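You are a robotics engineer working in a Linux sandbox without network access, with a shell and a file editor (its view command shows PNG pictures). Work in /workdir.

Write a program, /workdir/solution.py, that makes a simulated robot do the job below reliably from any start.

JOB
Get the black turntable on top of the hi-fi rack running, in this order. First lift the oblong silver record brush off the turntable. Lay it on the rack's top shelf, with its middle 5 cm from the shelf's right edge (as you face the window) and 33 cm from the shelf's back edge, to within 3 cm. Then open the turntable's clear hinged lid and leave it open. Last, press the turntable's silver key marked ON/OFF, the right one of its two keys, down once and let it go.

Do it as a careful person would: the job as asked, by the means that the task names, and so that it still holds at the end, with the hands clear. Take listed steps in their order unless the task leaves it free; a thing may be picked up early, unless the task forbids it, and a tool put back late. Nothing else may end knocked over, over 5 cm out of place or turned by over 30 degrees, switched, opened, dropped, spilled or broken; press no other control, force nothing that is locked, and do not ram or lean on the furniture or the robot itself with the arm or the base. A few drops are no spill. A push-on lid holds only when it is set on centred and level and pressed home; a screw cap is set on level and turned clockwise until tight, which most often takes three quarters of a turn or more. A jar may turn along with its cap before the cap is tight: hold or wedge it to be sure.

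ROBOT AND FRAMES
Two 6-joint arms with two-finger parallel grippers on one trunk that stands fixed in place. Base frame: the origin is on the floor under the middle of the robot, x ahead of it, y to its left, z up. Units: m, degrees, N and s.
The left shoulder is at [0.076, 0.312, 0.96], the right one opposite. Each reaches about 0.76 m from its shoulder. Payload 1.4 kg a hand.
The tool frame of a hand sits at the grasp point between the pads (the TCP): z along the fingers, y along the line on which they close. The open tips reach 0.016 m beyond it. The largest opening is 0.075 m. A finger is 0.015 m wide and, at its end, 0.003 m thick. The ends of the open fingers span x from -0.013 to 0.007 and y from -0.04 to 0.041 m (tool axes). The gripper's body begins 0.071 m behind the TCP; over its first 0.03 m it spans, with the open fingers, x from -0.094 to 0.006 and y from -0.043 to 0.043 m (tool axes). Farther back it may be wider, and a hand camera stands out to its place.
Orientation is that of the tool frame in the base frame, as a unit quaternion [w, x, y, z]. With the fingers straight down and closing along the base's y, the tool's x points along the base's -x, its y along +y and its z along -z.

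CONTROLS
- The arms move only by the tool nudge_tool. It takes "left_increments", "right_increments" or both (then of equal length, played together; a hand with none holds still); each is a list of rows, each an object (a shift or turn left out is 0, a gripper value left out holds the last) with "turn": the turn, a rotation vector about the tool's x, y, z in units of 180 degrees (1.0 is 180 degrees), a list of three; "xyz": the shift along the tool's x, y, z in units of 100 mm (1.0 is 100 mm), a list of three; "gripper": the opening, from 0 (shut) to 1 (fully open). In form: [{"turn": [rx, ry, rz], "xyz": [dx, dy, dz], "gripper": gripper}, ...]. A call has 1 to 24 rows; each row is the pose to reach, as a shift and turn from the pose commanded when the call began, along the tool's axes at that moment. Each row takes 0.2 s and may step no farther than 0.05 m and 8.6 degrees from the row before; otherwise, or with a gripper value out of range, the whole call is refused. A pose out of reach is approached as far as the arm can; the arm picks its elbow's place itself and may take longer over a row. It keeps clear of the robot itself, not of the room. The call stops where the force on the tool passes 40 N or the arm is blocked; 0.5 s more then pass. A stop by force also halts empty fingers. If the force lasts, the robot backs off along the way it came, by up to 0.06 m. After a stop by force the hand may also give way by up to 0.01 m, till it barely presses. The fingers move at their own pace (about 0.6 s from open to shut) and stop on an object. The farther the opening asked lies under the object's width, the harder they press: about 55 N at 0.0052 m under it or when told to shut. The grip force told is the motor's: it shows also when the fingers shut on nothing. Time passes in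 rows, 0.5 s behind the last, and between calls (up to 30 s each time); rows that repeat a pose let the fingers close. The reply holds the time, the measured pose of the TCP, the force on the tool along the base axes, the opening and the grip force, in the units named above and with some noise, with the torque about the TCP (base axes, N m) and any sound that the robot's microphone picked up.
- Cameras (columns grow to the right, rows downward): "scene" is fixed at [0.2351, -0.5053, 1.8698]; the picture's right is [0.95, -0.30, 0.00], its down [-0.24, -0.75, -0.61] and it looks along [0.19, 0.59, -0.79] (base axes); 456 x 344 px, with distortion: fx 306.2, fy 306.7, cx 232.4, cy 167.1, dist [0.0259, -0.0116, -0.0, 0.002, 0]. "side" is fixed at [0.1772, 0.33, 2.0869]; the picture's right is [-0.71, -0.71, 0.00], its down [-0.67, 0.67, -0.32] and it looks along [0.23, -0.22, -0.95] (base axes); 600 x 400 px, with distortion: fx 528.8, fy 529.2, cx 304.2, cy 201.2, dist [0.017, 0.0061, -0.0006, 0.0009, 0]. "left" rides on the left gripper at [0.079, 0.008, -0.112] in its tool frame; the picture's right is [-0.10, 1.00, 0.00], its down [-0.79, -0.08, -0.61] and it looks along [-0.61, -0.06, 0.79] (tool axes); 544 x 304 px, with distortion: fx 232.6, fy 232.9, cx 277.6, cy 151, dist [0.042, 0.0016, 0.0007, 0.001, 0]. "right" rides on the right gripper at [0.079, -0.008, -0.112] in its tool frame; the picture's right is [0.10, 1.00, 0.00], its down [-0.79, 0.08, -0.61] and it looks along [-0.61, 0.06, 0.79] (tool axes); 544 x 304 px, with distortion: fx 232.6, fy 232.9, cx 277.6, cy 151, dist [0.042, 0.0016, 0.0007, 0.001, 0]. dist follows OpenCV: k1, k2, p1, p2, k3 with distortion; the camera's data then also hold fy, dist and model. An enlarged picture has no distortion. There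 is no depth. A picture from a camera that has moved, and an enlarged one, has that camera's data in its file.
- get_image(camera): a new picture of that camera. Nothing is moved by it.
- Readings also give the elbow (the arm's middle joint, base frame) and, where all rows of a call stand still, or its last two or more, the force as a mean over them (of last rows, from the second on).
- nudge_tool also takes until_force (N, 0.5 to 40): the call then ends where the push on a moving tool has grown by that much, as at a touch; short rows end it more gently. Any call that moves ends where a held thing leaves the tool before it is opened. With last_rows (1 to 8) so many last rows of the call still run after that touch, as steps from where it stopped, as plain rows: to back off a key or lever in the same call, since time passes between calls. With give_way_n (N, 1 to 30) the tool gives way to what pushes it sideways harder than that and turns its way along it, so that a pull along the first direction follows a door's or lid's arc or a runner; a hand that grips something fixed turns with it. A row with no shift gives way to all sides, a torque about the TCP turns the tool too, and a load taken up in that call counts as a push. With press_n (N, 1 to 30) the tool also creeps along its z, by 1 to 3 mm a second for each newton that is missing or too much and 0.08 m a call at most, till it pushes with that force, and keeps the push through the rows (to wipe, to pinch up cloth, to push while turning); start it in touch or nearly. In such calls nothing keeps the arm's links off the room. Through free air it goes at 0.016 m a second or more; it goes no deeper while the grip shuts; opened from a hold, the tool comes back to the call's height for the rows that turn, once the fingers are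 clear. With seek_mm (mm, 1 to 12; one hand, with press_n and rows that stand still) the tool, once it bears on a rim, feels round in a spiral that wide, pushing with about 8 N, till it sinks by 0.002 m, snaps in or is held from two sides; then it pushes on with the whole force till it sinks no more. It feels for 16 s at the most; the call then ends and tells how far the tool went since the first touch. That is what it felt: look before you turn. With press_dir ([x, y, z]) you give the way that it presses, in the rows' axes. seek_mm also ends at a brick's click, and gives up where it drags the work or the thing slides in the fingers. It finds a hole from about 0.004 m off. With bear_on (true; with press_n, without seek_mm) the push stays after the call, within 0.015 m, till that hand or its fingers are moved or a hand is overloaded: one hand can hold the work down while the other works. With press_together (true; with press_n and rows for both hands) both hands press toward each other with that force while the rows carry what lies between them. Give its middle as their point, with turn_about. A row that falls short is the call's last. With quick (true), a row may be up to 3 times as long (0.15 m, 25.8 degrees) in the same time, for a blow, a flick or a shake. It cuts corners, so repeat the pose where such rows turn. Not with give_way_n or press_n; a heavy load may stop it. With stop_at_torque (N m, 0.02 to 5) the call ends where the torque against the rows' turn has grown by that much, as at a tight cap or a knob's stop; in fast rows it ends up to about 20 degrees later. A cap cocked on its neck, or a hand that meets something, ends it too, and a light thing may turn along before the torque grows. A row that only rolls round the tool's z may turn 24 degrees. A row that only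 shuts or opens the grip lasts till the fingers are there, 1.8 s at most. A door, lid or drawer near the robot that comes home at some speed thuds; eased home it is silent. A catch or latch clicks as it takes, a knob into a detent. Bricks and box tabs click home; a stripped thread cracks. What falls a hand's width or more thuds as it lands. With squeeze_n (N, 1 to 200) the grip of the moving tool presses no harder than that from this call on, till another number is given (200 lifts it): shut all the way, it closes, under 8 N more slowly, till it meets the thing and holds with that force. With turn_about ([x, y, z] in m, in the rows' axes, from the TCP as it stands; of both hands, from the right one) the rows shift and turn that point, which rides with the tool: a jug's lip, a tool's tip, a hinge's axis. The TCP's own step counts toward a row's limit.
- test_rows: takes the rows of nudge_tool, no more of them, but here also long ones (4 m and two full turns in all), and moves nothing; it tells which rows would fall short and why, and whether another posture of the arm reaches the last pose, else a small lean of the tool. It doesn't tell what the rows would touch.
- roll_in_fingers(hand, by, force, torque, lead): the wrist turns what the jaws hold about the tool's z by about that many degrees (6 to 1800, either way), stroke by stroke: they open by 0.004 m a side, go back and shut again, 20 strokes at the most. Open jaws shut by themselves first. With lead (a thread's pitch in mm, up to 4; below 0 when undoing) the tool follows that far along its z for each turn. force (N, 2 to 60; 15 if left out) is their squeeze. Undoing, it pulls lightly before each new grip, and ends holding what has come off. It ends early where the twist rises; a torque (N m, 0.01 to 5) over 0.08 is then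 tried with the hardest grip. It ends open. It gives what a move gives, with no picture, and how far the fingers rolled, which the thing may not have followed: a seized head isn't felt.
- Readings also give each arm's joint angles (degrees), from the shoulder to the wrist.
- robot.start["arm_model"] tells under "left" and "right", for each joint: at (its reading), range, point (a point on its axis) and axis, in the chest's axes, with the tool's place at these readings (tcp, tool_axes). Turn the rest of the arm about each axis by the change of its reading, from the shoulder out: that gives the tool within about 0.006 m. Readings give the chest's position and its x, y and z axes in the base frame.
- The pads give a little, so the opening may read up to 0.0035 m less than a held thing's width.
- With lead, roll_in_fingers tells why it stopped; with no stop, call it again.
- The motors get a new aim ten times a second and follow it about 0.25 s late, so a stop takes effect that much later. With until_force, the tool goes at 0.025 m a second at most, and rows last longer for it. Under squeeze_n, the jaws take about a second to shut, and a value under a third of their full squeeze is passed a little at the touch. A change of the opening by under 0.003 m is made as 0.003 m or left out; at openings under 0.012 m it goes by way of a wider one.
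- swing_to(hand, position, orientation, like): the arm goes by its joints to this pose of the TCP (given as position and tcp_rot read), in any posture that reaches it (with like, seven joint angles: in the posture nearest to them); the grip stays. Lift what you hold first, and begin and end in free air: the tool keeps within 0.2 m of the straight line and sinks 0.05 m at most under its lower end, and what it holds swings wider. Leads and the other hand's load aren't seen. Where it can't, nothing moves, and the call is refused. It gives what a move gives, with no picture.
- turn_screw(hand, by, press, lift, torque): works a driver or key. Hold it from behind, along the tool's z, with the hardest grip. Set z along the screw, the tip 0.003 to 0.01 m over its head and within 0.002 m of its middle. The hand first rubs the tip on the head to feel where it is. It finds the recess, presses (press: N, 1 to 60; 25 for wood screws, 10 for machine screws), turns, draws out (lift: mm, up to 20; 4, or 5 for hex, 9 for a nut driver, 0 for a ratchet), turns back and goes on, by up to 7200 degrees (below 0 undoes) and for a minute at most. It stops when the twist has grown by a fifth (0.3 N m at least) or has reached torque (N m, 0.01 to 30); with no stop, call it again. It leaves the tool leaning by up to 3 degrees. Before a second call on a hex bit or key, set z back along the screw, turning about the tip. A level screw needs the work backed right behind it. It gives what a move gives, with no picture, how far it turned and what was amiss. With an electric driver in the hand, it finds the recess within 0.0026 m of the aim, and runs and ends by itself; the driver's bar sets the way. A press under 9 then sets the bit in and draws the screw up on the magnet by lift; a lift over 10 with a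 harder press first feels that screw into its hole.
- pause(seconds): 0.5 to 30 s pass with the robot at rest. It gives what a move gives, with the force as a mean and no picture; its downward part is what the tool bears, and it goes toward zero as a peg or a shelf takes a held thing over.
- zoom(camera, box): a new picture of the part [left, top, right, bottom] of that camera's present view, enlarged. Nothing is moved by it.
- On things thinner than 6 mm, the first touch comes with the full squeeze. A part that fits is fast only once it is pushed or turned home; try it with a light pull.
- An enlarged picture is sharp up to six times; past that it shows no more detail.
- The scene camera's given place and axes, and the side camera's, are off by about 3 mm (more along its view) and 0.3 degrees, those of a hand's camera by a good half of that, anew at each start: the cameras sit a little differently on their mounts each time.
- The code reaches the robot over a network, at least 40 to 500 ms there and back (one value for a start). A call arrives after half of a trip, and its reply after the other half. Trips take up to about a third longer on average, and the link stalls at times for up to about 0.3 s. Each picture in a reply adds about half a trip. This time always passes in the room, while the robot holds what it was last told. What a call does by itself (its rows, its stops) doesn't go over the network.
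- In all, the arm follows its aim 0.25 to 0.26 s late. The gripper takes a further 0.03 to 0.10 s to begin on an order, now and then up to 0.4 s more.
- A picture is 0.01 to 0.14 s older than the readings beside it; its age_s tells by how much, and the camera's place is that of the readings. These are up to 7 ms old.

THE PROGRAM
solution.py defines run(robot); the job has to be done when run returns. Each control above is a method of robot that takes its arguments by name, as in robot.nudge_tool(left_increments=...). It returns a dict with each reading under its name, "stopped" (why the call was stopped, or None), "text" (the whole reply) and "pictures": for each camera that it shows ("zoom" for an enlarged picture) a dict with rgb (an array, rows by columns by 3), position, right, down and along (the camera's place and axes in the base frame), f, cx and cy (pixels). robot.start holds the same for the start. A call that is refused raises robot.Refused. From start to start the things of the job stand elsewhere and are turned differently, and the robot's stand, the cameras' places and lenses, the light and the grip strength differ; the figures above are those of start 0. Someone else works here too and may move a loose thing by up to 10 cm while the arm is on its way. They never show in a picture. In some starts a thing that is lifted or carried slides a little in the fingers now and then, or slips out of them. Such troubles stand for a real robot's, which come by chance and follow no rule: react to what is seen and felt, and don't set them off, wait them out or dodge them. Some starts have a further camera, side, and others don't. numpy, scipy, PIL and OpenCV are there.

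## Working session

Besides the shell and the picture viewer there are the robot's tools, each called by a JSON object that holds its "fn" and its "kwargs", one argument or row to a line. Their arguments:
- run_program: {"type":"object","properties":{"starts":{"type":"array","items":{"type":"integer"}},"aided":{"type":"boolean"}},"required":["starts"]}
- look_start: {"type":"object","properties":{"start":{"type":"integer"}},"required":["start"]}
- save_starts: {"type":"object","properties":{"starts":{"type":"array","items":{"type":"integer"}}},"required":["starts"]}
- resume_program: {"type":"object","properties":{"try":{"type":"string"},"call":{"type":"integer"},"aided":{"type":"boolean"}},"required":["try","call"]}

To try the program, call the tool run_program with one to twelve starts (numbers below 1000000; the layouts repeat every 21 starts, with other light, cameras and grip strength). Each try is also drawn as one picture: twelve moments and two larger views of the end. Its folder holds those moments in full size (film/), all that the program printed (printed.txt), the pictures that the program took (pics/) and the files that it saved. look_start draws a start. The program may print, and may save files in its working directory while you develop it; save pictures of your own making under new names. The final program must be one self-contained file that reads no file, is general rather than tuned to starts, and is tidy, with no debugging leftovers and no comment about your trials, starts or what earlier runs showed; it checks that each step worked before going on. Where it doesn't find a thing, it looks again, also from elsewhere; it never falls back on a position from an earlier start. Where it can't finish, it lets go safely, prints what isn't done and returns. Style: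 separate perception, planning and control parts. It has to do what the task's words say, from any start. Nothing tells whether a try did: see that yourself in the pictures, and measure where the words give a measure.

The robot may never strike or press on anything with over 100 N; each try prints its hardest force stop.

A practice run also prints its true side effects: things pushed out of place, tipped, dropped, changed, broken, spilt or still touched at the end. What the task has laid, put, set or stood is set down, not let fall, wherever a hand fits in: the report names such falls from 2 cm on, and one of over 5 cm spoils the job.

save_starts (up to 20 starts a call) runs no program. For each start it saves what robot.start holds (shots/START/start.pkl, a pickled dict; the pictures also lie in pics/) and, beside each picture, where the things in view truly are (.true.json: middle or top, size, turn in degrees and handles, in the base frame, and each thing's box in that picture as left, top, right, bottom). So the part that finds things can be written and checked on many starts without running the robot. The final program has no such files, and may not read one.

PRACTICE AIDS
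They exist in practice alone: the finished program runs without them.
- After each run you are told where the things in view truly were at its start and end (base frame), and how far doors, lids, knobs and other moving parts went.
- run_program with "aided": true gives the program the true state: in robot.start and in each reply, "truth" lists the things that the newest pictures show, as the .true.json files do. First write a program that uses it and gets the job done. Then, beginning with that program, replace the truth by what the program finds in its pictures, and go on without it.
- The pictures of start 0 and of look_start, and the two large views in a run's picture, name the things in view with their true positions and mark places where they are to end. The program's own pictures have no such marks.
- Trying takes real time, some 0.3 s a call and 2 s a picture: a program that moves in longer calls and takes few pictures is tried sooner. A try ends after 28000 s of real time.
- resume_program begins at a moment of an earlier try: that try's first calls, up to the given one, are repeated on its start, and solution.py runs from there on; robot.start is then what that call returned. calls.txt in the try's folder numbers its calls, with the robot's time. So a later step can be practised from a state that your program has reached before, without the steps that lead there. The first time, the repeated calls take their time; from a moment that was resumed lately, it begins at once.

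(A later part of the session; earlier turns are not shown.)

```bash
cd /workdir && cat src/4_control.py; cat dev/build.sh; cat dev/aid.py
```

```text
# --------------------------------------------------------------------------------------------------
# Control
# --------------------------------------------------------------------------------------------------

class Blocked(Unfinished):
    """A move ended before its goal."""


class Arm:
    """Moves one arm. Its joints are springs: the force on the tool follows from how far they lag their aim."""

    def __init__(self, robot, side):
        self.robot, self.side, self.reading = robot, side, robot.start
        self.kinematics = Kinematics(robot.start, side)
        self.aim = self.joints

    @property
    def joints(self):
        return np.array(self.reading[self.side + "_joint angles"], float)[JOINTS]

    @property
    def opening(self):
        return self.reading[self.side + "_opening"]

    @property
    def holds_brush(self):
        return BRUSH_WIDTH - 0.008 < self.opening < BRUSH_HEIGHT + 0.008

    def place_of(self, tool_point=np.zeros(3), joints=None):
        return moved(self.kinematics.forward(self.joints if joints is None else joints), [tool_point])[0]

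    def lag(self):
        return self.place_of() - self.place_of(joints=self.aim)

    def force(self, tool_point):
        """The force with which a point of the tool pushes."""
        weights = np.array([1, 1, 1, 4, 6, 6.0])
        torques = STIFFNESS * np.radians(self.aim - self.joints)
        jacobian = self.kinematics.jacobian(self.joints, tool_point)
        return np.linalg.lstsq(jacobian.T * weights[:, None], torques * weights, rcond=None)[0]

    def follow(self, route, step=0.03, opening=None, **options):
        """Pass through the route's joint angles, in rows no longer than the step."""
        way = [self.aim]
        for goal in route:
            poses = self.kinematics.forward(np.linspace(way[-1], goal, 9))
            shifts, turns = relative(poses[:-1], poses[1:])
            rows = 8 * max(np.linalg.norm(shifts, axis=1).max() / step, np.linalg.norm(turns, axis=1).max() / 6)
            way.extend(np.linspace(way[-1], goal, int(rows) + 2)[1:])
        gripper = {} if opening is None else {"gripper": opening / WIDEST}
        for first in range(1, len(way), 24):
            part = np.array(way[first:first + 24])
            shifts, turns = relative(self.kinematics.forward(self.aim), self.kinematics.forward(part))
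            rows = [{"xyz": (shift * 10).tolist(), "turn": (angle / 180).tolist(), **gripper}
                    for shift, angle in zip(shifts, turns)]
            self.reading = self.robot.nudge_tool(**{self.side + "_increments": rows}, **options)
            self.aim = part[-1]
            reason = self.reading["stopped"] or next((key for key in self.reading if "out of reach" in key), None)
            if reason:
                self.aim = self.joints
                raise Blocked(f"the {self.side} arm stopped: {reason}")

    def move(self, route, **options):
        """Follow a route through free air and check that the hand has arrived."""
        self.follow(route, **options)
        if np.linalg.norm(self.lag()) > 0.025:
            self.relax()
            raise Blocked(f"the {self.side} hand was held up on its way")

    def push(self, joints, tool_point, force, step=0.008):
        """Go to the joint angles while pushing with a force: aim so much farther as the springs give."""
        torques = self.kinematics.jacobian(joints, tool_point).T @ force
        low, high = self.kinematics.limits.T
        aim = np.clip(joints + np.degrees(torques / STIFFNESS), low + 0.5, high - 0.5)
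        aim[2] = max(aim[2], 8 - self.kinematics.bend)
        self.follow([aim], step)

    def relax(self):
        self.follow([self.joints], 0.01)

    def set_fingers(self, opening, squeeze=30):
        self.follow([self.aim] * 2, opening=opening, squeeze_n=squeeze)


def relative(origins, poses):
    """The shifts and rotation vectors (degrees) that lead from poses to others, in the first ones' axes."""
    steps = np.linalg.inv(origins) @ poses
    return steps[:, :3, 3], Rotation.from_matrix(steps[:, :3, :3]).as_rotvec(degrees=True)


class Eyes:
    """Takes pictures and hands them on as views in the deck frame."""

    def __init__(self, robot, arms):
        self.robot, self.arms = robot, arms
        self.overviews = {name: picture for name, picture in robot.start["pictures"].items() if name not in SIDES}
        self.frames = {name: np.eye(4) for name in self.overviews}  # the deck frame as each camera sees it
        self.frame = np.eye(4)

    def robot_balls(self):
        balls = [arm.kinematics.balls(arm.joints, arm.opening) for arm in self.arms.values()]
        return np.vstack([centres for centres, _ in balls]), np.concatenate([radii for _, radii in balls])

    def places(self):
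        return [View(self.overviews[name], frame).eye for name, frame in self.frames.items()]

    def overview(self, name):
        self.overviews[name] = self.robot.get_image(camera=name)["pictures"][name]
        return View(self.overviews[name], self.frames[name], self.robot_balls())

    def close_up(self, name, xs, ys, zs):
        """A fixed camera's enlarged view of a part of the room."""
        frame = self.frames[name]
        box = View(self.overviews[name], frame).zoom_box(grid(xs, ys, zs))
        return View(self.robot.zoom(camera=name, box=box)["pictures"]["zoom"], frame, self.robot_balls())

    def close_ups(self, xs, ys, zs):
        return [self.close_up(name, xs, ys, zs) for name in self.frames]

    def from_hand(self, side):
        return View(self.robot.get_image(camera=side)["pictures"][side], self.frame)


def around(middle, half):
    return middle - half, middle + half


class Job:
    LID_SWEEP = ((LID_X[0], 0.25), LID_Y, (PLINTH_TOP, 1.30))

    def __init__(self, robot):
        self.robot = robot
        self.arms = {side: Arm(robot, side) for side in SIDES}
        self.eyes = Eyes(robot, self.arms)
        self.goal = self.brush = self.shut_views = None
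        self.lid_angle = 0.0
        self.resting = set()

    @property
    def models(self):
        return {side: arm.kinematics for side, arm in self.arms.items()}

    # ---- getting about

    def obstacles(self):
        return furniture() + [solid_lid(self.lid_angle)] + ([brush_box(self.brush)] if self.brush else [])

    def travel(self, arm, joints, opening=None, boxes=None):
        self.resting.discard(arm.side)
        width = max(arm.opening, opening or 0)
        arm.move(plan_route(arm.kinematics, arm.aim, joints, width, boxes or self.obstacles()), opening=opening)

    def rest(self, sides=SIDES, rank=0):
        for side in sides:
            if rank or side not in self.resting:
                arm = self.arms[side]
                self.travel(arm, plan_rest(arm.kinematics, self.eyes.places(), self.obstacles(), rank))
                self.resting.add(side)

    def employ(self, side):
        """The arm of that side, once the other is out of its way."""
        self.rest([other for other in SIDES if other != side])
        return self.arms[side]

    # ---- finding the turntable and the shelf

    def survey(self):
        for attempt in range(4):
            found = {name: find_deck(self.eyes.overview(name)) for name in self.eyes.frames}
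            found = {name: params for name, (params, quality) in found.items() if quality > 0.9}
            if found:
                break
            for arm in self.arms.values():
                arm.move([np.r_[arm.aim[0], -20, 110, 60, 90, 0]] + [[-30.0 * attempt, -20, 110, 60, 90, 0]])
        else:
            raise Unfinished("the turntable was not found")
        self.adopt({name: flat_pose(x, y, 0, yaw) for name, (x, y, yaw) in found.items()})
        self.rest()
        frames = {}
        for name, frame in self.eyes.frames.items():
            view = self.eyes.close_up(name, PLINTH_X, PLINTH_Y, (PLINTH_TOP, LID_TOP))
            (x, y, yaw), _ = refine_deck(view, (0, 0, 0))
            frames[name] = frame @ flat_pose(x, y, 0, yaw)
        self.adopt(frames)
        for attempt in range(1, 4):
            back, right, quality = find_shelf(self.eyes.close_ups(SHELF_X, SHELF_Y, [SHELF_TOP]))
            if quality > 0.3:
                self.goal = Place(back - GOAL_FROM_BACK, right + GOAL_FROM_RIGHT, SHELF_TOP, 0)
                return
            self.rest(rank=attempt)
        raise Unfinished("the shelf's edges were not found")

    def adopt(self, frames):
        """Work in the mean of the deck frames that the cameras have found."""
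        weights = [View(self.eyes.overviews[name], frame).axes[2, 2] ** 4 for name, frame in frames.items()]
        mean = np.average(list(frames.values()), 0, weights)
        frame = flat_pose(mean[0, 3], mean[1, 3], 0, np.degrees(np.arctan2(mean[1, 0], mean[0, 0])))
        for arm in self.arms.values():
            arm.kinematics = arm.kinematics.seen_from(np.linalg.inv(self.eyes.frame) @ frame)
        self.eyes.frames, self.eyes.frame = frames, frame

    # ---- the brush

    def look_near(self, place, half):
        """The brush near a place, or None."""
        xs, ys = around(place.x, half), around(place.y, half)
        views = self.eyes.close_ups(around(place.x, half + 0.07), around(place.y, half + 0.07), [place.z + 0.02])
        if place.z > PLINTH_TOP:
            xs, ys = np.clip(xs, *LID_X), np.clip(ys, *LID_Y)
        found, quality = find_brush(views, xs, ys, place.z)
        return found if quality > 0.42 else None

    def look_for_brush(self):
        areas = [(LID_X, LID_Y, LID_TOP), (SHELF_X, (SHELF_Y[0], PLINTH_Y[0]), SHELF_TOP),
                 ((SHELF_X[0], PLINTH_X[0]), SHELF_Y, SHELF_TOP)]
        for attempt in range(4):
            self.rest(rank=attempt)
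            found = self.brush and self.look_near(self.brush, 0.03)
            if found:
                return found
            views = self.eyes.close_ups(PLINTH_X, (SHELF_Y[0], LID_Y[1]), (PLINTH_TOP, LID_TOP))
            rough, _ = max((find_brush(views, *area) for area in areas), key=lambda result: result[1])
            found = self.look_near(rough, 0.03)
            if found:
                return found
        raise Unfinished("the brush was not found")

    def lay_brush_aside(self):
        for _ in range(10):
            self.brush = self.look_for_brush()
            miss = np.hypot(self.brush.x - self.goal.x, self.brush.y - self.goal.y)
            if self.brush.z == SHELF_TOP and miss < 0.65 * GOAL_TOLERANCE:
                return
            try:
                transfer = self.hover_over_brush()
                if transfer and self.take_brush(transfer):
                    self.carry_brush(transfer)
            except Blocked as trouble:
                print(trouble)
        raise Unfinished("the brush could not be laid in its place")

    def hover_over_brush(self):
        """Bring the open hand over the brush, following it if it has been moved. Gives the transfer."""
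        target = self.goal._replace(y=self.goal.y - 0.005)
        for _ in range(4):
            transfer = plan_transfer(self.models, self.brush, target)
            arm = self.employ(transfer.side)
            self.travel(arm, carry_route(arm.kinematics, transfer)[0], opening_at(self.brush))
            self.eyes.from_hand(arm.side)
            seen = self.look_near(self.brush, 0.12)
            if seen is None:
                return transfer
            shift, self.brush = np.subtract(seen, self.brush), seen
            if np.hypot(*shift[:2]) < 0.008 and abs(wrapped(shift[3], 180)) < 8:
                return transfer
        return None

    def take_brush(self, transfer):
        arm, take = self.arms[transfer.side], transfer.take
        hover = arm.aim
        heights = stack(0, 0, [HOVER / 2, 0])
        route = reach(arm.kinematics, grip_point(take, transfer.grip) + heights, take.yaw, transfer.grip.pitch, 0)[0]
        route[0] = (hover + route[1]) / 2
        arm.follow(route, 0.012)
        if arm.lag()[2] < 0.012:
            arm.set_fingers(0)
            if arm.holds_brush:
                return True
            arm.set_fingers(opening_at(take))
        arm.move([hover], step=0.015)
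        return False

    def carry_brush(self, transfer):
        arm = self.arms[transfer.side]
        route = carry_route(arm.kinematics, transfer)
        self.eyes.from_hand(arm.side)
        arm.move(route[:1], step=0.015)
        self.eyes.from_hand(arm.side)
        arm.move(route[1:], step=0.02)
        self.eyes.from_hand(arm.side)
        self.set_down(arm, transfer.put, transfer.grip)

    def set_down(self, arm, place, grip):
        """Lower the brush till it stands, which shows in the hand no longer sinking; let go and rise."""
        hover, point, lags = arm.aim, grip_point(place, grip), []
        for height in np.arange(HOVER - 0.008, -0.022, -0.006):
            arm.follow([reach(arm.kinematics, point + [0, 0, height], place.yaw, grip.pitch)[0]], 0.004)
            lags.append(arm.lag()[2])
            if lags[-1] > max(np.median(lags[:3]), 0) + 0.008:
                break
        self.brush = place
        arm.relax()
        arm.set_fingers(0.052)
        arm.move([hover], step=0.015)

    # ---- the lid

    def open_lid(self):
        self.rest()
        self.shut_views = self.eyes.close_ups(*self.LID_SWEEP)
        for attempt in range(8):
            try:
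                if self.lid_angle < 13:
                    self.rub_lid_up(18 + 4 * min(attempt, 3))
                else:
                    stroke = plan_lift(self.models, self.lid_angle)
                    if stroke is None:
                        break
                    self.lift_lid(stroke)
            except Blocked as trouble:
                print(trouble)
            self.lid_angle = self.look_at_lid()
            if self.lid_angle > LID_STOP - 6:
                break
        if self.lid_angle < 0.8 * LID_STOP:
            raise Unfinished("the lid would not open fully")

    def look_at_lid(self):
        self.rest()
        angle, clearness = find_lid(self.eyes.close_ups(*self.LID_SWEEP), self.shut_views)
        return angle if clearness > 1.8 else 0.0

    def advance(self, arm, stroke, angle, pressure=0.0, most=20.0):
        """Take the tool on to an angle of the lid, keeping up the push along its arc and a pressure across it."""
        now, outward = stroke_angle(arm.kinematics, stroke, arm.joints)
        inward, _, onward = turn(1, now + np.degrees(np.arctan2(*((stroke.lid_point - HINGE)[[2, 0]] * [1, -1])))).T
        effort = np.clip(arm.force(stroke.tool_point) @ onward, 0, most)
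        joints, _ = stroke_joints(arm.kinematics, stroke, angle, outward if pressure else 0.0)
        arm.push(joints, stroke.tool_point, effort * onward + pressure * inward)
        return effort

    def rub_lid_up(self, pressure):
        stroke = plan_rub(self.models)
        arm, start = self.employ(stroke.side), self.lid_angle
        self.travel(arm, stroke_joints(arm.kinematics, stroke, start, 0.025)[0], 0)
        arm.follow([stroke_joints(arm.kinematics, stroke, start, 0.008)[0]], 0.006)
        try:
            for _ in range(8):
                before = stroke_angle(arm.kinematics, stroke, arm.joints)[1]
                self.advance(arm, stroke, start, pressure, 0)
                wall = stroke_angle(arm.kinematics, stroke, arm.joints)[1]
                if before - wall < 0.001 and arm.force(FINGERTIP)[0] > 0.6 * pressure:
                    break
            for _ in range(30):
                angle, outward = stroke_angle(arm.kinematics, stroke, arm.joints)
                if angle > stroke.last or outward < min(wall - 0.012, -0.015):
                    break
                self.advance(arm, stroke, angle + 2, pressure, 0.8 * pressure)
        finally:
            self.lid_angle = max(stroke_angle(arm.kinematics, stroke, arm.joints)[0], 0)
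            arm.relax()
            arm.follow([stroke_joints(arm.kinematics, stroke, self.lid_angle, 0.035)[0]], 0.012)

    def lift_lid(self, stroke):
        arm = self.employ(stroke.side)
        under = stroke_joints(arm.kinematics, stroke, stroke.first - 5)[0]
        boxes = furniture() + lid_boxes(self.lid_angle)
        self.travel(arm, withdrawn(arm.kinematics, under, self.lid_angle), 0)
        arm.move(straight(arm.kinematics, arm.aim, under), step=0.02)
        try:
            stalls = 0
            for _ in range(40):
                angle = stroke_angle(arm.kinematics, stroke, arm.joints)[0]
                if angle > stroke.last - 1.5 or stalls > 1:
                    break
                effort = self.advance(arm, stroke, min(angle + 4, stroke.last))
                gain = stroke_angle(arm.kinematics, stroke, arm.joints)[0] - angle
                stalls += gain < 0.5 and (effort > 19 or (angle > LID_STOP - 6 and effort > 8))
        finally:
            self.lid_angle = max(stroke_angle(arm.kinematics, stroke, arm.joints)[0], self.lid_angle)
            arm.relax()
            under = stroke_joints(arm.kinematics, stroke, min(self.lid_angle, stroke.last) - 5)[0]
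            arm.follow([under] + straight(arm.kinematics, under, withdrawn(arm.kinematics, under, self.lid_angle)), 0.02)

    # ---- the key

    def platter_turns(self):
        """True or False, or None where no camera shows the label well."""
        label = (around(0, 0.09), around(0, 0.09), [RECORD_TOP])
        for name in self.eyes.frames:
            views = [self.eyes.close_up(name, *label) for _ in range(3)]
            verdicts = [label_turned(first, second) for first, second in zip(views, views[1:])]
            if None not in verdicts:
                return any(verdicts)
        return None

    def switch_on(self):
        for attempt in range(3):
            clicked = False
            try:
                clicked = self.press_key()
            except Blocked as trouble:
                print(trouble)
            self.rest()
            turning = self.platter_turns()
            if turning or (clicked and turning is None):
                return
            if turning is None:
                raise Unfinished("it cannot be seen whether the turntable runs")
        raise Unfinished("the turntable did not start")

    def press_key(self):
        boxes = furniture() + lid_boxes(self.lid_angle) + [brush_box(self.brush)]
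        side, yaw, pitch = plan_press(self.models, boxes)
        arm = self.employ(side)

        def over(place, height):
            return arm.kinematics.inverse(hand_pose(place + [0, 0, height], yaw, pitch, FINGERTIP))[0]

        hover, key = over(START_KEY, 0.06), START_KEY
        self.travel(arm, hover, 0)
        for height in (0.04, 0.02):
            arm.move([over(key, height)], step=0.01)
            key, quality = find_start_key(self.eyes.from_hand(side))
            if quality < 0.5:
                arm.move([hover])
                raise Blocked("the hand's camera did not find the ON/OFF key")
        offset = np.zeros(3)
        for height in (0.012, 0.006):
            arm.follow([over(key - offset, height)], 0.004)
            offset += 0.7 * (arm.place_of(FINGERTIP) - key) * [1, 1, 0]
        clicked = False
        try:
            for force in np.arange(3, 31, 3):
                arm.push(over(key - offset, -0.004), FINGERTIP, [0, 0, -force], 0.003)
                if clicked:
                    break
                clicked = "click" in str(arm.reading.get("heard"))
        finally:
            arm.follow([over(key, 0.02), hover], 0.015)
        return clicked


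def run(robot):
    job = Job(robot)
    steps = [("find the turntable", job.survey), ("lay the brush on the shelf", job.lay_brush_aside),
             ("open the lid", job.open_lid), ("press the ON/OFF key", job.switch_on)]
    for done, (_, step) in enumerate(steps):
        try:
            step()
        except (Unfinished, robot.Refused) as trouble:
            print(f"Stopped: {trouble}. Not done: {', '.join(name for name, _ in steps[done:])}.")
            return
    print("Done: the brush lies on the shelf, the lid is open and the turntable runs.")
#!/bin/bash
# build.sh [dev [noside-expr]]
cd /workdir; cat src/[1-4]_*.py > solution.py
if [ "$1" = dev ]; then cat dev/aid.py >> solution.py; echo "def NO_SIDE(robot): return ${2:-False}" >> solution.py; fi
python -c "import ast;ast.parse(open('solution.py').read())"


# ===== development logging (not part of the final program) =====
import pickle, time, traceback
_LOG=[]; _STATE={'truth':{},'n':0,'job':None,'t':0}
def _truth(r):
    for t in r.get('truth',[]) or []: _STATE['truth'][t['name']]=t
def _M():
    l=_STATE['truth'].get('turntable lid')
    if l is None: return None
    a=np.array(l['axis']); a=a/np.linalg.norm(a); u=np.array([a[1],-a[0],0])
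    M=np.eye(4); M[:3,0]=u; M[:3,1]=a; M[:2,3]=(np.array(l['pivot'])-0.182*u+0.05*a)[:2]; return M
def _tr():
    M=_M()
    if M is None: return None
    T=_STATE['truth']; b=T.get('carbon record brush'); y0=np.degrees(np.arctan2(M[1,0],M[0,0]))
    return dict(M=M,brush=np.r_[moved(np.linalg.inv(M),[b['centre']])[0],wrapped(b['yaw']-y0,180),b['tilt']] if b else None,lid=T['turntable lid']['now'],key=T.get('black turntable start key',{}).get('now'))
_out=open('trace.txt','w')
def _p(*a): print('%3d %5.1f'%(_STATE['n'],_STATE['t']),*a,file=_out,flush=True)
def _f(x,k=1000): return '['+' '.join('%.0f'%(v*k) for v in x)+']'
def _ts():
    t=_tr()
    return '' if not t or t['brush'] is None else ' | b'+_f(t['brush'][:3])+_f(t['brush'][3:],1)+' lid %.1f'%t['lid']
class _Proxy:
    def __init__(s,r): s._r=r; s.start=r.start; s.Refused=r.Refused; _truth(r.start)
    def __getattr__(s,n):
        f=getattr(s._r,n)
        def g(**k):
            _STATE['n']+=1; r=f(**k); _truth(r); _STATE['t']=r.get('time_s',_STATE['t']); return r
        return g
def _wrap_perception(name):
    f=globals()[name]
    def g(*a):
        r=f(*a)
        def pack(v):
            if isinstance(v,View): return ('view',)+v.made
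            if isinstance(v,list): return [pack(x) for x in v]
            return tuple(v) if isinstance(v,tuple) else v
        _LOG.append((name,_STATE['n'],[pack(x) for x in a],repr(r),_tr()))
        with np.printoptions(precision=3,suppress=True,legacy='1.25'):
            if name=='find_brush': _p('  SEE brush',_f(r[0][:3]),'%.0f q%.2f'%(r[0].yaw,r[1]),_ts())
            else: _p('  SEE',name,r,_ts())
        return r
    globals()[name]=g
_vi=View.__init__
def _vinit(s,picture,frame,robot_balls=((),())):
    _vi(s,picture,frame,robot_balls); s.made=(picture,frame,robot_balls)
View.__init__=_vinit
for _n in [n for n in list(globals()) if n.startswith('find_') or n in('label_turned','brush_slid','brush_stays')]: _wrap_perception(_n)
_fh=Eyes.from_hand
def _from_hand(s,side,*a):
    v=_fh(s,side,*a); arm=s.arms[side]; _LOG.append(('hand',_STATE['n'],[('view',)+v.made,arm.kinematics.forward(arm.joints),arm.opening,_STATE['job'].brush and tuple(_STATE['job'].brush)],'',_tr())); return v
Eyes.from_hand=_from_hand
_fo=Arm.follow
def _follow(s,route,*a,**k):
    try: _fo(s,route,*a,**k)
    finally:
        r=s.reading; T=s.kinematics.forward(s.joints)
        extra={a:b for a,b in r.items() if not any(w in a for w in ('left_','right_','chest','truth','pictures','text','stopped','time_s','joints allow'))}
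        _p(s.side[0],traceback.extract_stack()[-2].name[:6],_f(T[:3,3]),'p%.0f'%np.degrees(np.arccos(-T[2,2])),'lag',_f(s.lag()),'F',_f(s.force(FINGERTIP),1),_f(r[s.side+'_wrist_force'],1),'op%.0f'%(s.opening*1000),_ts(),r['stopped'] or '',extra or '')
Arm.follow=_follow
def _wrap_plan(name):
    f=globals()[name]
    def g(*a):
        r=f(*a)
        with np.printoptions(precision=3,suppress=True,legacy='1.25'):
            import re; _p('PLAN',re.sub(r'(\.\d{3})\d+',r'\1',repr(r)))
        return r
    globals()[name]=g
for _n in('plan_transfer','plan_rub','plan_lift','plan_press'): _wrap_plan(_n)
_ji=Job.__init__
def _jinit(s,robot):
    _ji(s,robot); _STATE['job']=s
    if NO_SIDE(robot):
        s.eyes.frames.pop('side',None); _p('NO SIDE')
Job.__init__=_jinit
_run=run
def run(robot):
    try: _run(_Proxy(robot))
    finally:
        j=_STATE['job']; M=_M()
        if M is not None:
            E=np.linalg.inv(M)@j.eyes.frame; _p('deck error',_f(E[:2,3]),'%.2f'%np.degrees(np.arctan2(E[1,0],E[0,0])),'goal',j.goal and _f(j.goal[:2]),_ts())
        pickle.dump(_LOG,open('log.pkl','wb'))
```

```bash
cd /workdir && ls runs/013_start0 runs/013_start0/film; cut -c1-200 runs/013_start0/trace.txt
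```

```text
runs/013_start0:
calls.txt
film
film.png
log.pkl
pics
printed.txt
solution.py
trace.txt

runs/013_start0/film:
00_0s.png
01_12s.png
02_31s.png
03_43s.png
04_59s.png
05_79s.png
06_95s.png
07_119s.png
08_142s.png
09_160s.png
10_191s.png
11_217s.png
  1   0.0   SEE find_deck (array([0.582, 0.313, 0.   ]), 1.6122053)  | b[-105 -196 1062][0 0] lid -0.0
  2   0.0   SEE find_deck (array([ 0.592,  0.301, -0.25 ]), 1.8736427)  | b[-105 -196 1062][0 0] lid -0.0
  3   6.2 l move [-462 241 1038] p30 lag [1 -1 -0] F [0 0 -0] [1 2 2] op75  | b[-105 -196 1062][0 0] lid -0.0  
  4   9.7 r move [-269 -606 1040] p30 lag [1 -1 2] F [1 -0 -1] [2 1 3] op75  | b[-105 -196 1062][0 0] lid -0.0  
  8   9.7   SEE find_shelf (0.21699999999999997, -0.3940000000000001, 1.104907875604689)  | b[-105 -196 1062][0 0] lid -0.0
 10   9.7   SEE brush [-103 -196 1044] -0 q0.73  | b[-105 -196 1062][0 0] lid -0.0
 10   9.7   SEE brush [183 -331 886] 88 q0.22  | b[-105 -196 1062][0 0] lid -0.0
 10   9.7   SEE brush [-306 139 886] -72 q0.38  | b[-105 -196 1062][0 0] lid -0.0
 12   9.7   SEE brush [-104 -197 1044] 0 q0.72  | b[-105 -196 1062][0 0] lid -0.0
 12   9.7 PLAN Transfer(side='left', grip=Grip(pitch=47.0, along=0.032, height=0.024), take=Place(x=-0.104, y=-0.196, z=1.044, yaw=0.5), put=Place(x=-0.113, y=-0.349, z=0.886, yaw=15))
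 14  27.0 l move [-138 -197 1113] p47 lag [-1 0 5] F [1 -0 -1] [2 -2 5] op75  | b[-105 -196 1062][0 0] lid -0.0  
 17  27.0   SEE brush [-102 -198 1044] 2 q0.73  | b[-105 -196 1062][0 0] lid -0.0
 18  31.1 l take_b [-135 -199 1067] p47 lag [2 -1 -1] F [-1 0 1] [5 -4 5] op75  | b[-105 -196 1062][0 0] lid -0.0  
 19  34.3 l set_fi [-136 -200 1066] p47 lag [1 -2 -2] F [-1 0 1] [2 -3 2] op28  | b[-105 -198 1063][-3 6] lid -0.0  
 21  36.4 l move [-139 -197 1106] p47 lag [-3 -0 -2] F [0 0 0] [-4 4 -7] op28  | b[-109 -195 1103][-3 6] lid -0.0  
 23  42.6 l move [-146 -357 942] p46 lag [-2 0 -8] F [-0 -0 1] [7 -11 2] op28  | b[-117 -346 937][11 8] lid -0.0  
 25  44.7 l set_do [-147 -357 936] p47 lag [-3 0 -6] F [-0 -0 1] [3 -5 0] op28  | b[-117 -346 930][11 8] lid -0.0  
 26  46.0 l set_do [-146 -357 929] p47 lag [-2 0 -7] F [-0 -0 1] [5 -6 2] op28  | b[-117 -346 924][11 8] lid -0.0  
 27  47.2 l set_do [-147 -357 923] p47 lag [-3 1 -7] F [-0 -0 1] [2 -4 -0] op28  | b[-117 -345 918][11 8] lid -0.0  
 28  48.5 l set_do [-146 -357 919] p47 lag [-3 0 -5] F [0 -0 1] [2 -4 0] op28  | b[-117 -346 914][11 8] lid -0.0  
 29  49.8 l set_do [-147 -357 913] p47 lag [-3 0 -5] F [0 -0 1] [6 -9 1] op28  | b[-117 -345 908][11 8] lid -0.0  
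 30  51.0 l set_do [-145 -358 910] p47 lag [-1 -1 -2] F [0 -0 0] [4 -5 1] op28  | b[-115 -347 906][11 7] lid -0.0  
 31  52.3 l set_do [-143 -359 908] p48 lag [1 -1 2] F [0 -0 -1] [1 -4 3] op28  | b[-114 -347 905][11 6] lid -0.0  
 32  53.6 l set_do [-142 -359 908] p48 lag [1 -2 8] F [1 -0 -2] [3 -6 4] op28  | b[-113 -348 905][11 6] lid -0.0  
 33  54.8 l set_do [-141 -359 907] p48 lag [3 -2 13] F [1 -0 -3] [3 -7 6] op28  | b[-112 -348 905][11 6] lid -0.0  
 34  56.1 l relax [-142 -360 908] p49 lag [-0 -1 1] F [0 0 -0] [1 -2 1] op28  | b[-111 -348 905][11 5] lid -0.0  
 35  57.6 l set_fi [-143 -355 909] p49 lag [-2 4 1] F [1 -1 -1] [-1 1 0] op52  | b[-112 -346 904][11 0] lid -0.0  
 36  59.1 l move [-145 -356 944] p47 lag [-1 1 -6] F [-1 0 1] [-2 4 -3] op52  | b[-112 -346 904][11 0] lid -0.0  
 38  70.2 l move [-459 245 1039] p30 lag [1 2 1] F [0 -0 -0] [1 2 2] op52  | b[-112 -346 904][11 0] lid -0.0  
 40  70.2   SEE brush [-112 -348 886] 12 q0.75  | b[-112 -346 904][11 0] lid -0.0
 42  70.2 PLAN Stroke(side='left', tool_point=array([0.007, 0.   , 0.016]), lid_point=array([-0.205, -0.1  ,  1.   ]), yaw=0, pitch=90, first=0, last=20.0)
 44  79.8 l move [-247 -101 1008] p90 lag [-1 -1 1] F [6 -0 -1] [-1 -3 1] op0  | b[-112 -346 904][11 0] lid -0.0  
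 45  81.3 l rub_li [-232 -99 1001] p89 lag [-3 1 -6] F [6 -0 -1] [-4 1 -1] op0  | b[-112 -346 904][11 0] lid -0.0  
 46  82.8 l push [-225 -98 1022] p93 lag [-2 -0 -8] F [3 0 0] [-0 -1 -2] op0  | b[-112 -346 904][11 0] lid -0.0  
 47  84.1 l push [-221 -97 1019] p92 lag [-3 0 -3] F [8 -0 -1] [-2 1 -0] op0  | b[-112 -346 904][11 0] lid -0.0  
 48  85.2 l push [-220 -96 1018] p92 lag [-6 1 -6] F [19 -0 -2] [-15 1 -1] op0  | b[-112 -346 904][11 0] lid -0.0  
 49  86.3 l push [-220 -97 1019] p92 lag [-7 1 -6] F [22 -1 -3] [-19 1 0] op0  | b[-112 -346 904][11 0] lid -0.0  
 50  87.8 l push [-220 -96 1020] p89 lag [-9 1 -26] F [17 -0 -1] [-12 -2 -5] op0  | b[-112 -346 904][11 0] lid 0.0  
 51  89.0 l push [-220 -96 1021] p88 lag [-8 1 -29] F [15 0 0] [-13 -0 -6] op0  | b[-112 -346 904][11 0] lid 0.0  
 52  90.2 l push [-220 -96 1021] p88 lag [-9 1 -39] F [14 -0 2] [-10 -2 -5] op0  | b[-112 -346 904][11 0] lid 0.0  
 53  91.5 l push [-220 -96 1023] p88 lag [-10 2 -48] F [16 -0 3] [-10 2 -4] op0  | b[-112 -346 904][11 0] lid 0.3  
 54  92.9 l push [-219 -96 1028] p89 lag [-9 2 -52] F [15 -0 3] [-12 1 -8] op0  | b[-112 -346 904][11 0] lid 1.0  
 55  94.1 l push [-218 -96 1036] p89 lag [-9 1 -54] F [17 -0 3] [-14 -2 -7] op0  | b[-112 -346 904][11 0] lid 2.2  
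 56  95.5 l push [-217 -96 1047] p90 lag [-9 1 -51] F [19 -0 3] [-18 -0 -8] op0  | b[-112 -346 904][11 0] lid 3.8  
 57  96.8 l push [-213 -95 1070] p92 lag [-8 2 -38] F [19 -0 2] [-16 -1 -4] op0  | b[-112 -346 904][11 0] lid 7.3  
 58  98.0 l push [-208 -96 1094] p93 lag [-6 1 -27] F [15 -1 1] [-13 1 -3] op0  | b[-112 -346 904][11 0] lid 11.2  
 59  99.3 l push [-202 -95 1113] p92 lag [-8 1 -14] F [16 -1 -0] [-16 0 -2] op0  | b[-112 -346 904][11 0] lid 14.0  
 60 100.4 l push [-197 -96 1122] p90 lag [-10 1 -8] F [18 -1 -1] [-16 -0 -2] op0  | b[-112 -346 904][11 0] lid 15.8  
 61 101.7 l push [-191 -96 1134] p91 lag [-9 0 -0] F [17 -0 -1] [-17 -1 -2] op0  | b[-112 -346 904][11 0] lid 18.0  
 62 102.8 l push [-185 -97 1147] p90 lag [-10 0 9] F [17 -0 -2] [-17 -0 1] op0  | b[-112 -346 904][11 0] lid 20.1  
 63 104.1 l relax [-188 -96 1152] p91 lag [-3 1 5] F [5 -0 -1] [-4 -1 2] op0  | b[-112 -346 904][11 0] lid 20.2  
 64 105.7 l rub_li [-219 -100 1156] p90 lag [1 0 -5] F [-3 0 0] [0 2 -3] op0  | b[-112 -346 904][11 0] lid 20.1  
 66 112.7 l move [-460 242 1040] p30 lag [1 -2 2] F [0 1 -2] [1 1 3] op0  | b[-112 -346 904][11 0] lid 20.1  
 68 112.7   SEE find_lid (19.5, 3.658603987907255)  | b[-112 -346 904][11 0] lid 20.1
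 68 112.7 PLAN Stroke(side='left', tool_point=array([-0.042,  0.   , -0.019]), lid_point=array([-0.205, -0.04 ,  0.967]), yaw=0, pitch=90, first=19.5, last=62.0)
 69 119.3 l move [-200 -39 1018] p89 lag [-3 1 -5] F [9 0 -1] [-3 -0 -1] op0  | b[-112 -346 904][11 0] lid 20.1  
 70 121.3 l move [-180 -39 1016] p89 lag [-3 1 -6] F [5 0 -1] [-5 1 -2] op0  | b[-112 -346 904][11 0] lid 20.1  
 71 123.1 l push [-172 -41 1051] p92 lag [-1 -0 -5] F [2 0 0] [0 -2 -3] op0  | b[-112 -346 904][11 0] lid 20.1  
 72 124.8 l push [-164 -41 1066] p89 lag [-3 -0 -18] F [3 -0 1] [-7 -0 -6] op0  | b[-112 -346 904][11 0] lid 20.2  
 73 126.8 l push [-159 -40 1083] p88 lag [-6 0 -37] F [7 0 2] [-7 -1 -9] op0  | b[-112 -346 904][11 0] lid 22.8  
 74 128.8 l push [-148 -40 1122] p93 lag [-2 -0 -44] F [5 0 4] [-6 -0 -8] op0  | b[-112 -346 904][11 0] lid 27.9  
 75 130.7 l push [-130 -40 1160] p94 lag [1 -0 -41] F [2 0 3] [-4 -1 -7] op0  | b[-112 -346 904][11 0] lid 33.9  
 76 132.4 l push [-109 -40 1189] p93 lag [-1 -0 -29] F [4 0 2] [-5 0 -4] op0  | b[-112 -346 904][11 0] lid 39.4  
 77 134.3 l push [-86 -40 1217] p93 lag [-1 -1 -26] F [3 0 2] [-7 -1 -8] op0  | b[-112 -346 904][11 0] lid 44.9  
 78 136.0 l push [-62 -40 1240] p93 lag [-2 -1 -17] F [3 -0 1] [-7 -1 -6] op0  | b[-112 -346 904][11 0] lid 49.9  
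 79 137.6 l push [-36 -40 1261] p93 lag [-2 -1 -12] F [3 0 1] [-9 1 -9] op0  | b[-112 -346 904][11 0] lid 54.9  
 80 139.3 l push [-12 -40 1278] p93 lag [-4 -1 -5] F [3 -0 1] [-9 0 -6] op0  | b[-112 -346 904][11 0] lid 59.4  
 81 140.8 l push [4 -39 1288] p93 lag [-4 -0 -3] F [3 -0 0] [-11 1 -8] op0  | b[-112 -346 904][11 0] lid 62.1  
 82 141.9 l relax [3 -39 1288] p93 lag [-0 0 0] F [0 -0 0] [3 -1 4] op0  | b[-112 -346 904][11 0] lid 62.1  
 83 144.4 l lift_l [-40 -39 1252] p90 lag [2 1 -4] F [-1 0 0] [4 0 3] op0  | b[-112 -346 904][11 0] lid 62.1  
 85 152.0 l move [-460 246 1037] p30 lag [0 2 -1] F [-0 -1 1] [3 2 1] op0  | b[-112 -346 904][11 0] lid 62.1  
 87 152.0   SEE find_lid (62.0, 3.8760480320274753)  | b[-112 -346 904][11 0] lid 62.1
 87 152.0 PLAN Stroke(side='left', tool_point=array([0.007, 0.   , 0.016]), lid_point=array([ 0.002, -0.08 ,  1.041]), yaw=0, pitch=95, first=62.0, last=74.0)
 89 161.7 l move [14 -80 1167] p94 lag [-3 0 -4] F [4 0 0] [-5 2 -2] op0  | b[-112 -346 904][11 0] lid 62.1  
 90 164.6 l move [113 -81 1175] p96 lag [-4 -1 4] F [5 -0 -0] [-11 2 -5] op0  | b[-112 -346 904][11 0] lid 62.1  
 91 166.4 l push [124 -78 1189] p97 lag [-5 -1 2] F [8 -0 0] [-15 1 -5] op0  | b[-112 -346 904][11 0] lid 62.5  
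 92 167.7 l push [138 -78 1191] p98 lag [-6 -3 -0] F [9 -0 1] [-13 0 -3] op0  | b[-112 -346 904][11 0] lid 66.3  
 93 169.0 l push [152 -79 1192] p98 lag [-5 -4 7] F [7 -0 0] [-14 1 -4] op0  | b[-112 -346 904][11 0] lid 70.3  
 94 170.5 l push [164 -78 1193] p98 lag [-7 -2 18] F [8 -0 -1] [-9 1 -2] op0  | b[-112 -346 904][11 0] lid 73.6  
 95 171.8 l push [170 -78 1192] p97 lag [-8 -2 25] F [9 -0 -1] [-5 -2 0] op0  | b[-112 -346 904][11 0] lid 75.0  
 96 173.3 l relax [169 -79 1194] p98 lag [-1 -1 2] F [1 -0 -0] [-4 -1 -1] op0  | b[-112 -346 904][11 0] lid 75.0  
 97 175.5 l lift_l [66 -78 1170] p94 lag [3 2 -6] F [-3 0 1] [11 -2 3] op0  | b[-112 -346 904][11 0] lid 75.0  
 99 184.1 l move [-460 246 1039] p30 lag [1 3 1] F [-0 -1 0] [0 2 2] op0  | b[-112 -346 904][11 0] lid 75.0  
101 184.1   SEE find_lid (75.0, 4.8062854564599125)  | b[-112 -346 904][11 0] lid 75.0
101 184.1 PLAN ('left', -10.0, 20.0)
103 193.2 l move [-175 -216 1063] p21 lag [-1 -0 4] F [0 -0 -1] [3 -2 2] op0  | b[-112 -346 904][11 0] lid 75.0  
104 194.7 l move [-174 -216 1035] p19 lag [-0 -1 -4] F [-0 -0 1] [-1 1 -1] op0  | b[-112 -346 904][11 0] lid 75.0  
105 194.7   SEE find_start_key (array([-0.171, -0.22 ,  0.98 ]), 1.2048792940351698)  | b[-112 -346 904][11 0] lid 75.0
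106 197.4 l move [-169 -219 1014] p19 lag [1 1 -3] F [-0 -0 1] [4 -2 2] op0  | b[-112 -346 904][11 0] lid 75.0  
107 197.4   SEE find_start_key (array([-0.172, -0.221,  0.981]), 1.2367370622846816)  | b[-112 -346 904][11 0] lid 75.0
108 199.9 l press_ [-170 -220 1006] p19 lag [1 1 -4] F [-0 -0 1] [6 -3 4] op0  | b[-112 -346 904][11 0] lid 75.0  
109 201.3 l press_ [-171 -221 1001] p19 lag [0 1 -3] F [0 -0 1] [5 -2 5] op0  | b[-112 -346 904][11 0] lid 75.0  
110 203.5 l push [-171 -220 998] p20 lag [4 -1 13] F [0 -0 -4] [3 -3 7] op0  | b[-112 -346 904][11 0] lid 75.0  {'heard': 'click'}
111 205.3 l push [-172 -220 997] p20 lag [8 -2 21] F [0 -0 -7] [-2 1 6] op0  | b[-112 -346 904][11 0] lid 75.0  
112 207.3 l press_ [-174 -215 1061] p20 lag [-0 0 2] F [-0 -0 -1] [1 -1 0] op0  | b[-112 -346 904][11 0] lid 75.0  
114 215.5 l move [-460 243 1039] p30 lag [1 -0 1] F [0 0 -1] [-1 -1 0] op0  | b[-112 -346 904][11 0] lid 75.0  
117 215.5   SEE label_turned True  | b[-112 -346 904][11 0] lid 75.0
117 215.5   SEE label_turned True  | b[-112 -346 904][11 0] lid 75.0
117 215.5 deck error [-3 1] 0.04 goal [-113 -344]  | b[-112 -346 904][11 0] lid 75.0
```

```bash
cd /workdir && cat dev/env.py dev/show.py; cat runs/013_start0/printed.txt; ls runs/013_start0/pics | head -80; ls runs
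```

```text
import glob,sys,time,pickle,json,os
from common import load,truth,deck_T,pic_file,save,lab,gam
from common import grid as mosaic
exec(''.join(open(f).read() for f in sorted(glob.glob('/workdir/src/[1-4]_*.py'))))
np.set_printoptions(precision=3,suppress=True,linewidth=170)
def draw(view,pts,col=(0,255,0),im=None):
    im=np.ascontiguousarray(view.picture['rgb']).copy() if im is None else im
    for p in view.pixels(np.asarray(pts).reshape(-1,3)):
        if np.abs(p).max()<5000: cv2.circle(im,(int(round(p[0])),int(round(p[1]))),1,col,-1)
    return im
import sys,glob,cv2
sys.path.insert(0,'/workdir/dev')
from common import *
d=sys.argv[1]; pat=sys.argv[2] if len(sys.argv)>2 else ''; n=int(sys.argv[3]) if len(sys.argv)>3 else 3
import re
fs=[f for f in sorted(glob.glob(f'/workdir/runs/{d}/pics/*.png')) if re.search(pat,os.path.basename(f))]
print([os.path.basename(f) for f in fs])
save('/workdir/v/show.png',grid([lab(cv2.imread(f)[:,:,::-1],os.path.basename(f)[:-4]) for f in fs],n))
Done: the brush lies on the shelf, the lid is open and the turntable runs.
000_left.json
000_left.png
000_right.json
000_right.png
000_scene.json
000_scene.png
000_side.json
000_side.png
001_scene.json
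001_scene.png
002_side.json
002_side.png
006_zoom.json
006_zoom.png
007_zoom.json
007_zoom.png
008_zoom.json
008_zoom.png
009_zoom.json
009_zoom.png
011_zoom.json
011_zoom.png
012_zoom.json
012_zoom.png
013_zoom.json
013_zoom.png
015_zoom.json
015_zoom.png
019_left.json
019_left.png
020_zoom.json
020_zoom.png
021_zoom.json
021_zoom.png
025_left.json
025_left.png
028_left.json
028_left.png
031_left.json
031_left.png
051_zoom.json
051_zoom.png
052_zoom.json
052_zoom.png
053_zoom.json
053_zoom.png
054_zoom.json
054_zoom.png
085_zoom.json
085_zoom.png
086_zoom.json
086_zoom.png
109_zoom.json
109_zoom.png
110_zoom.json
110_zoom.png
126_zoom.json
126_zoom.png
127_zoom.json
127_zoom.png
132_left.json
132_left.png
134_left.json
134_left.png
144_zoom.json
144_zoom.png
145_zoom.json
145_zoom.png
146_zoom.json
146_zoom.png
003_start0
003_start5
004_start0
005_start0
006_start0
007_start0
008_start0
009_start0
010_start0
011_start0
012_start0
013_start0
```

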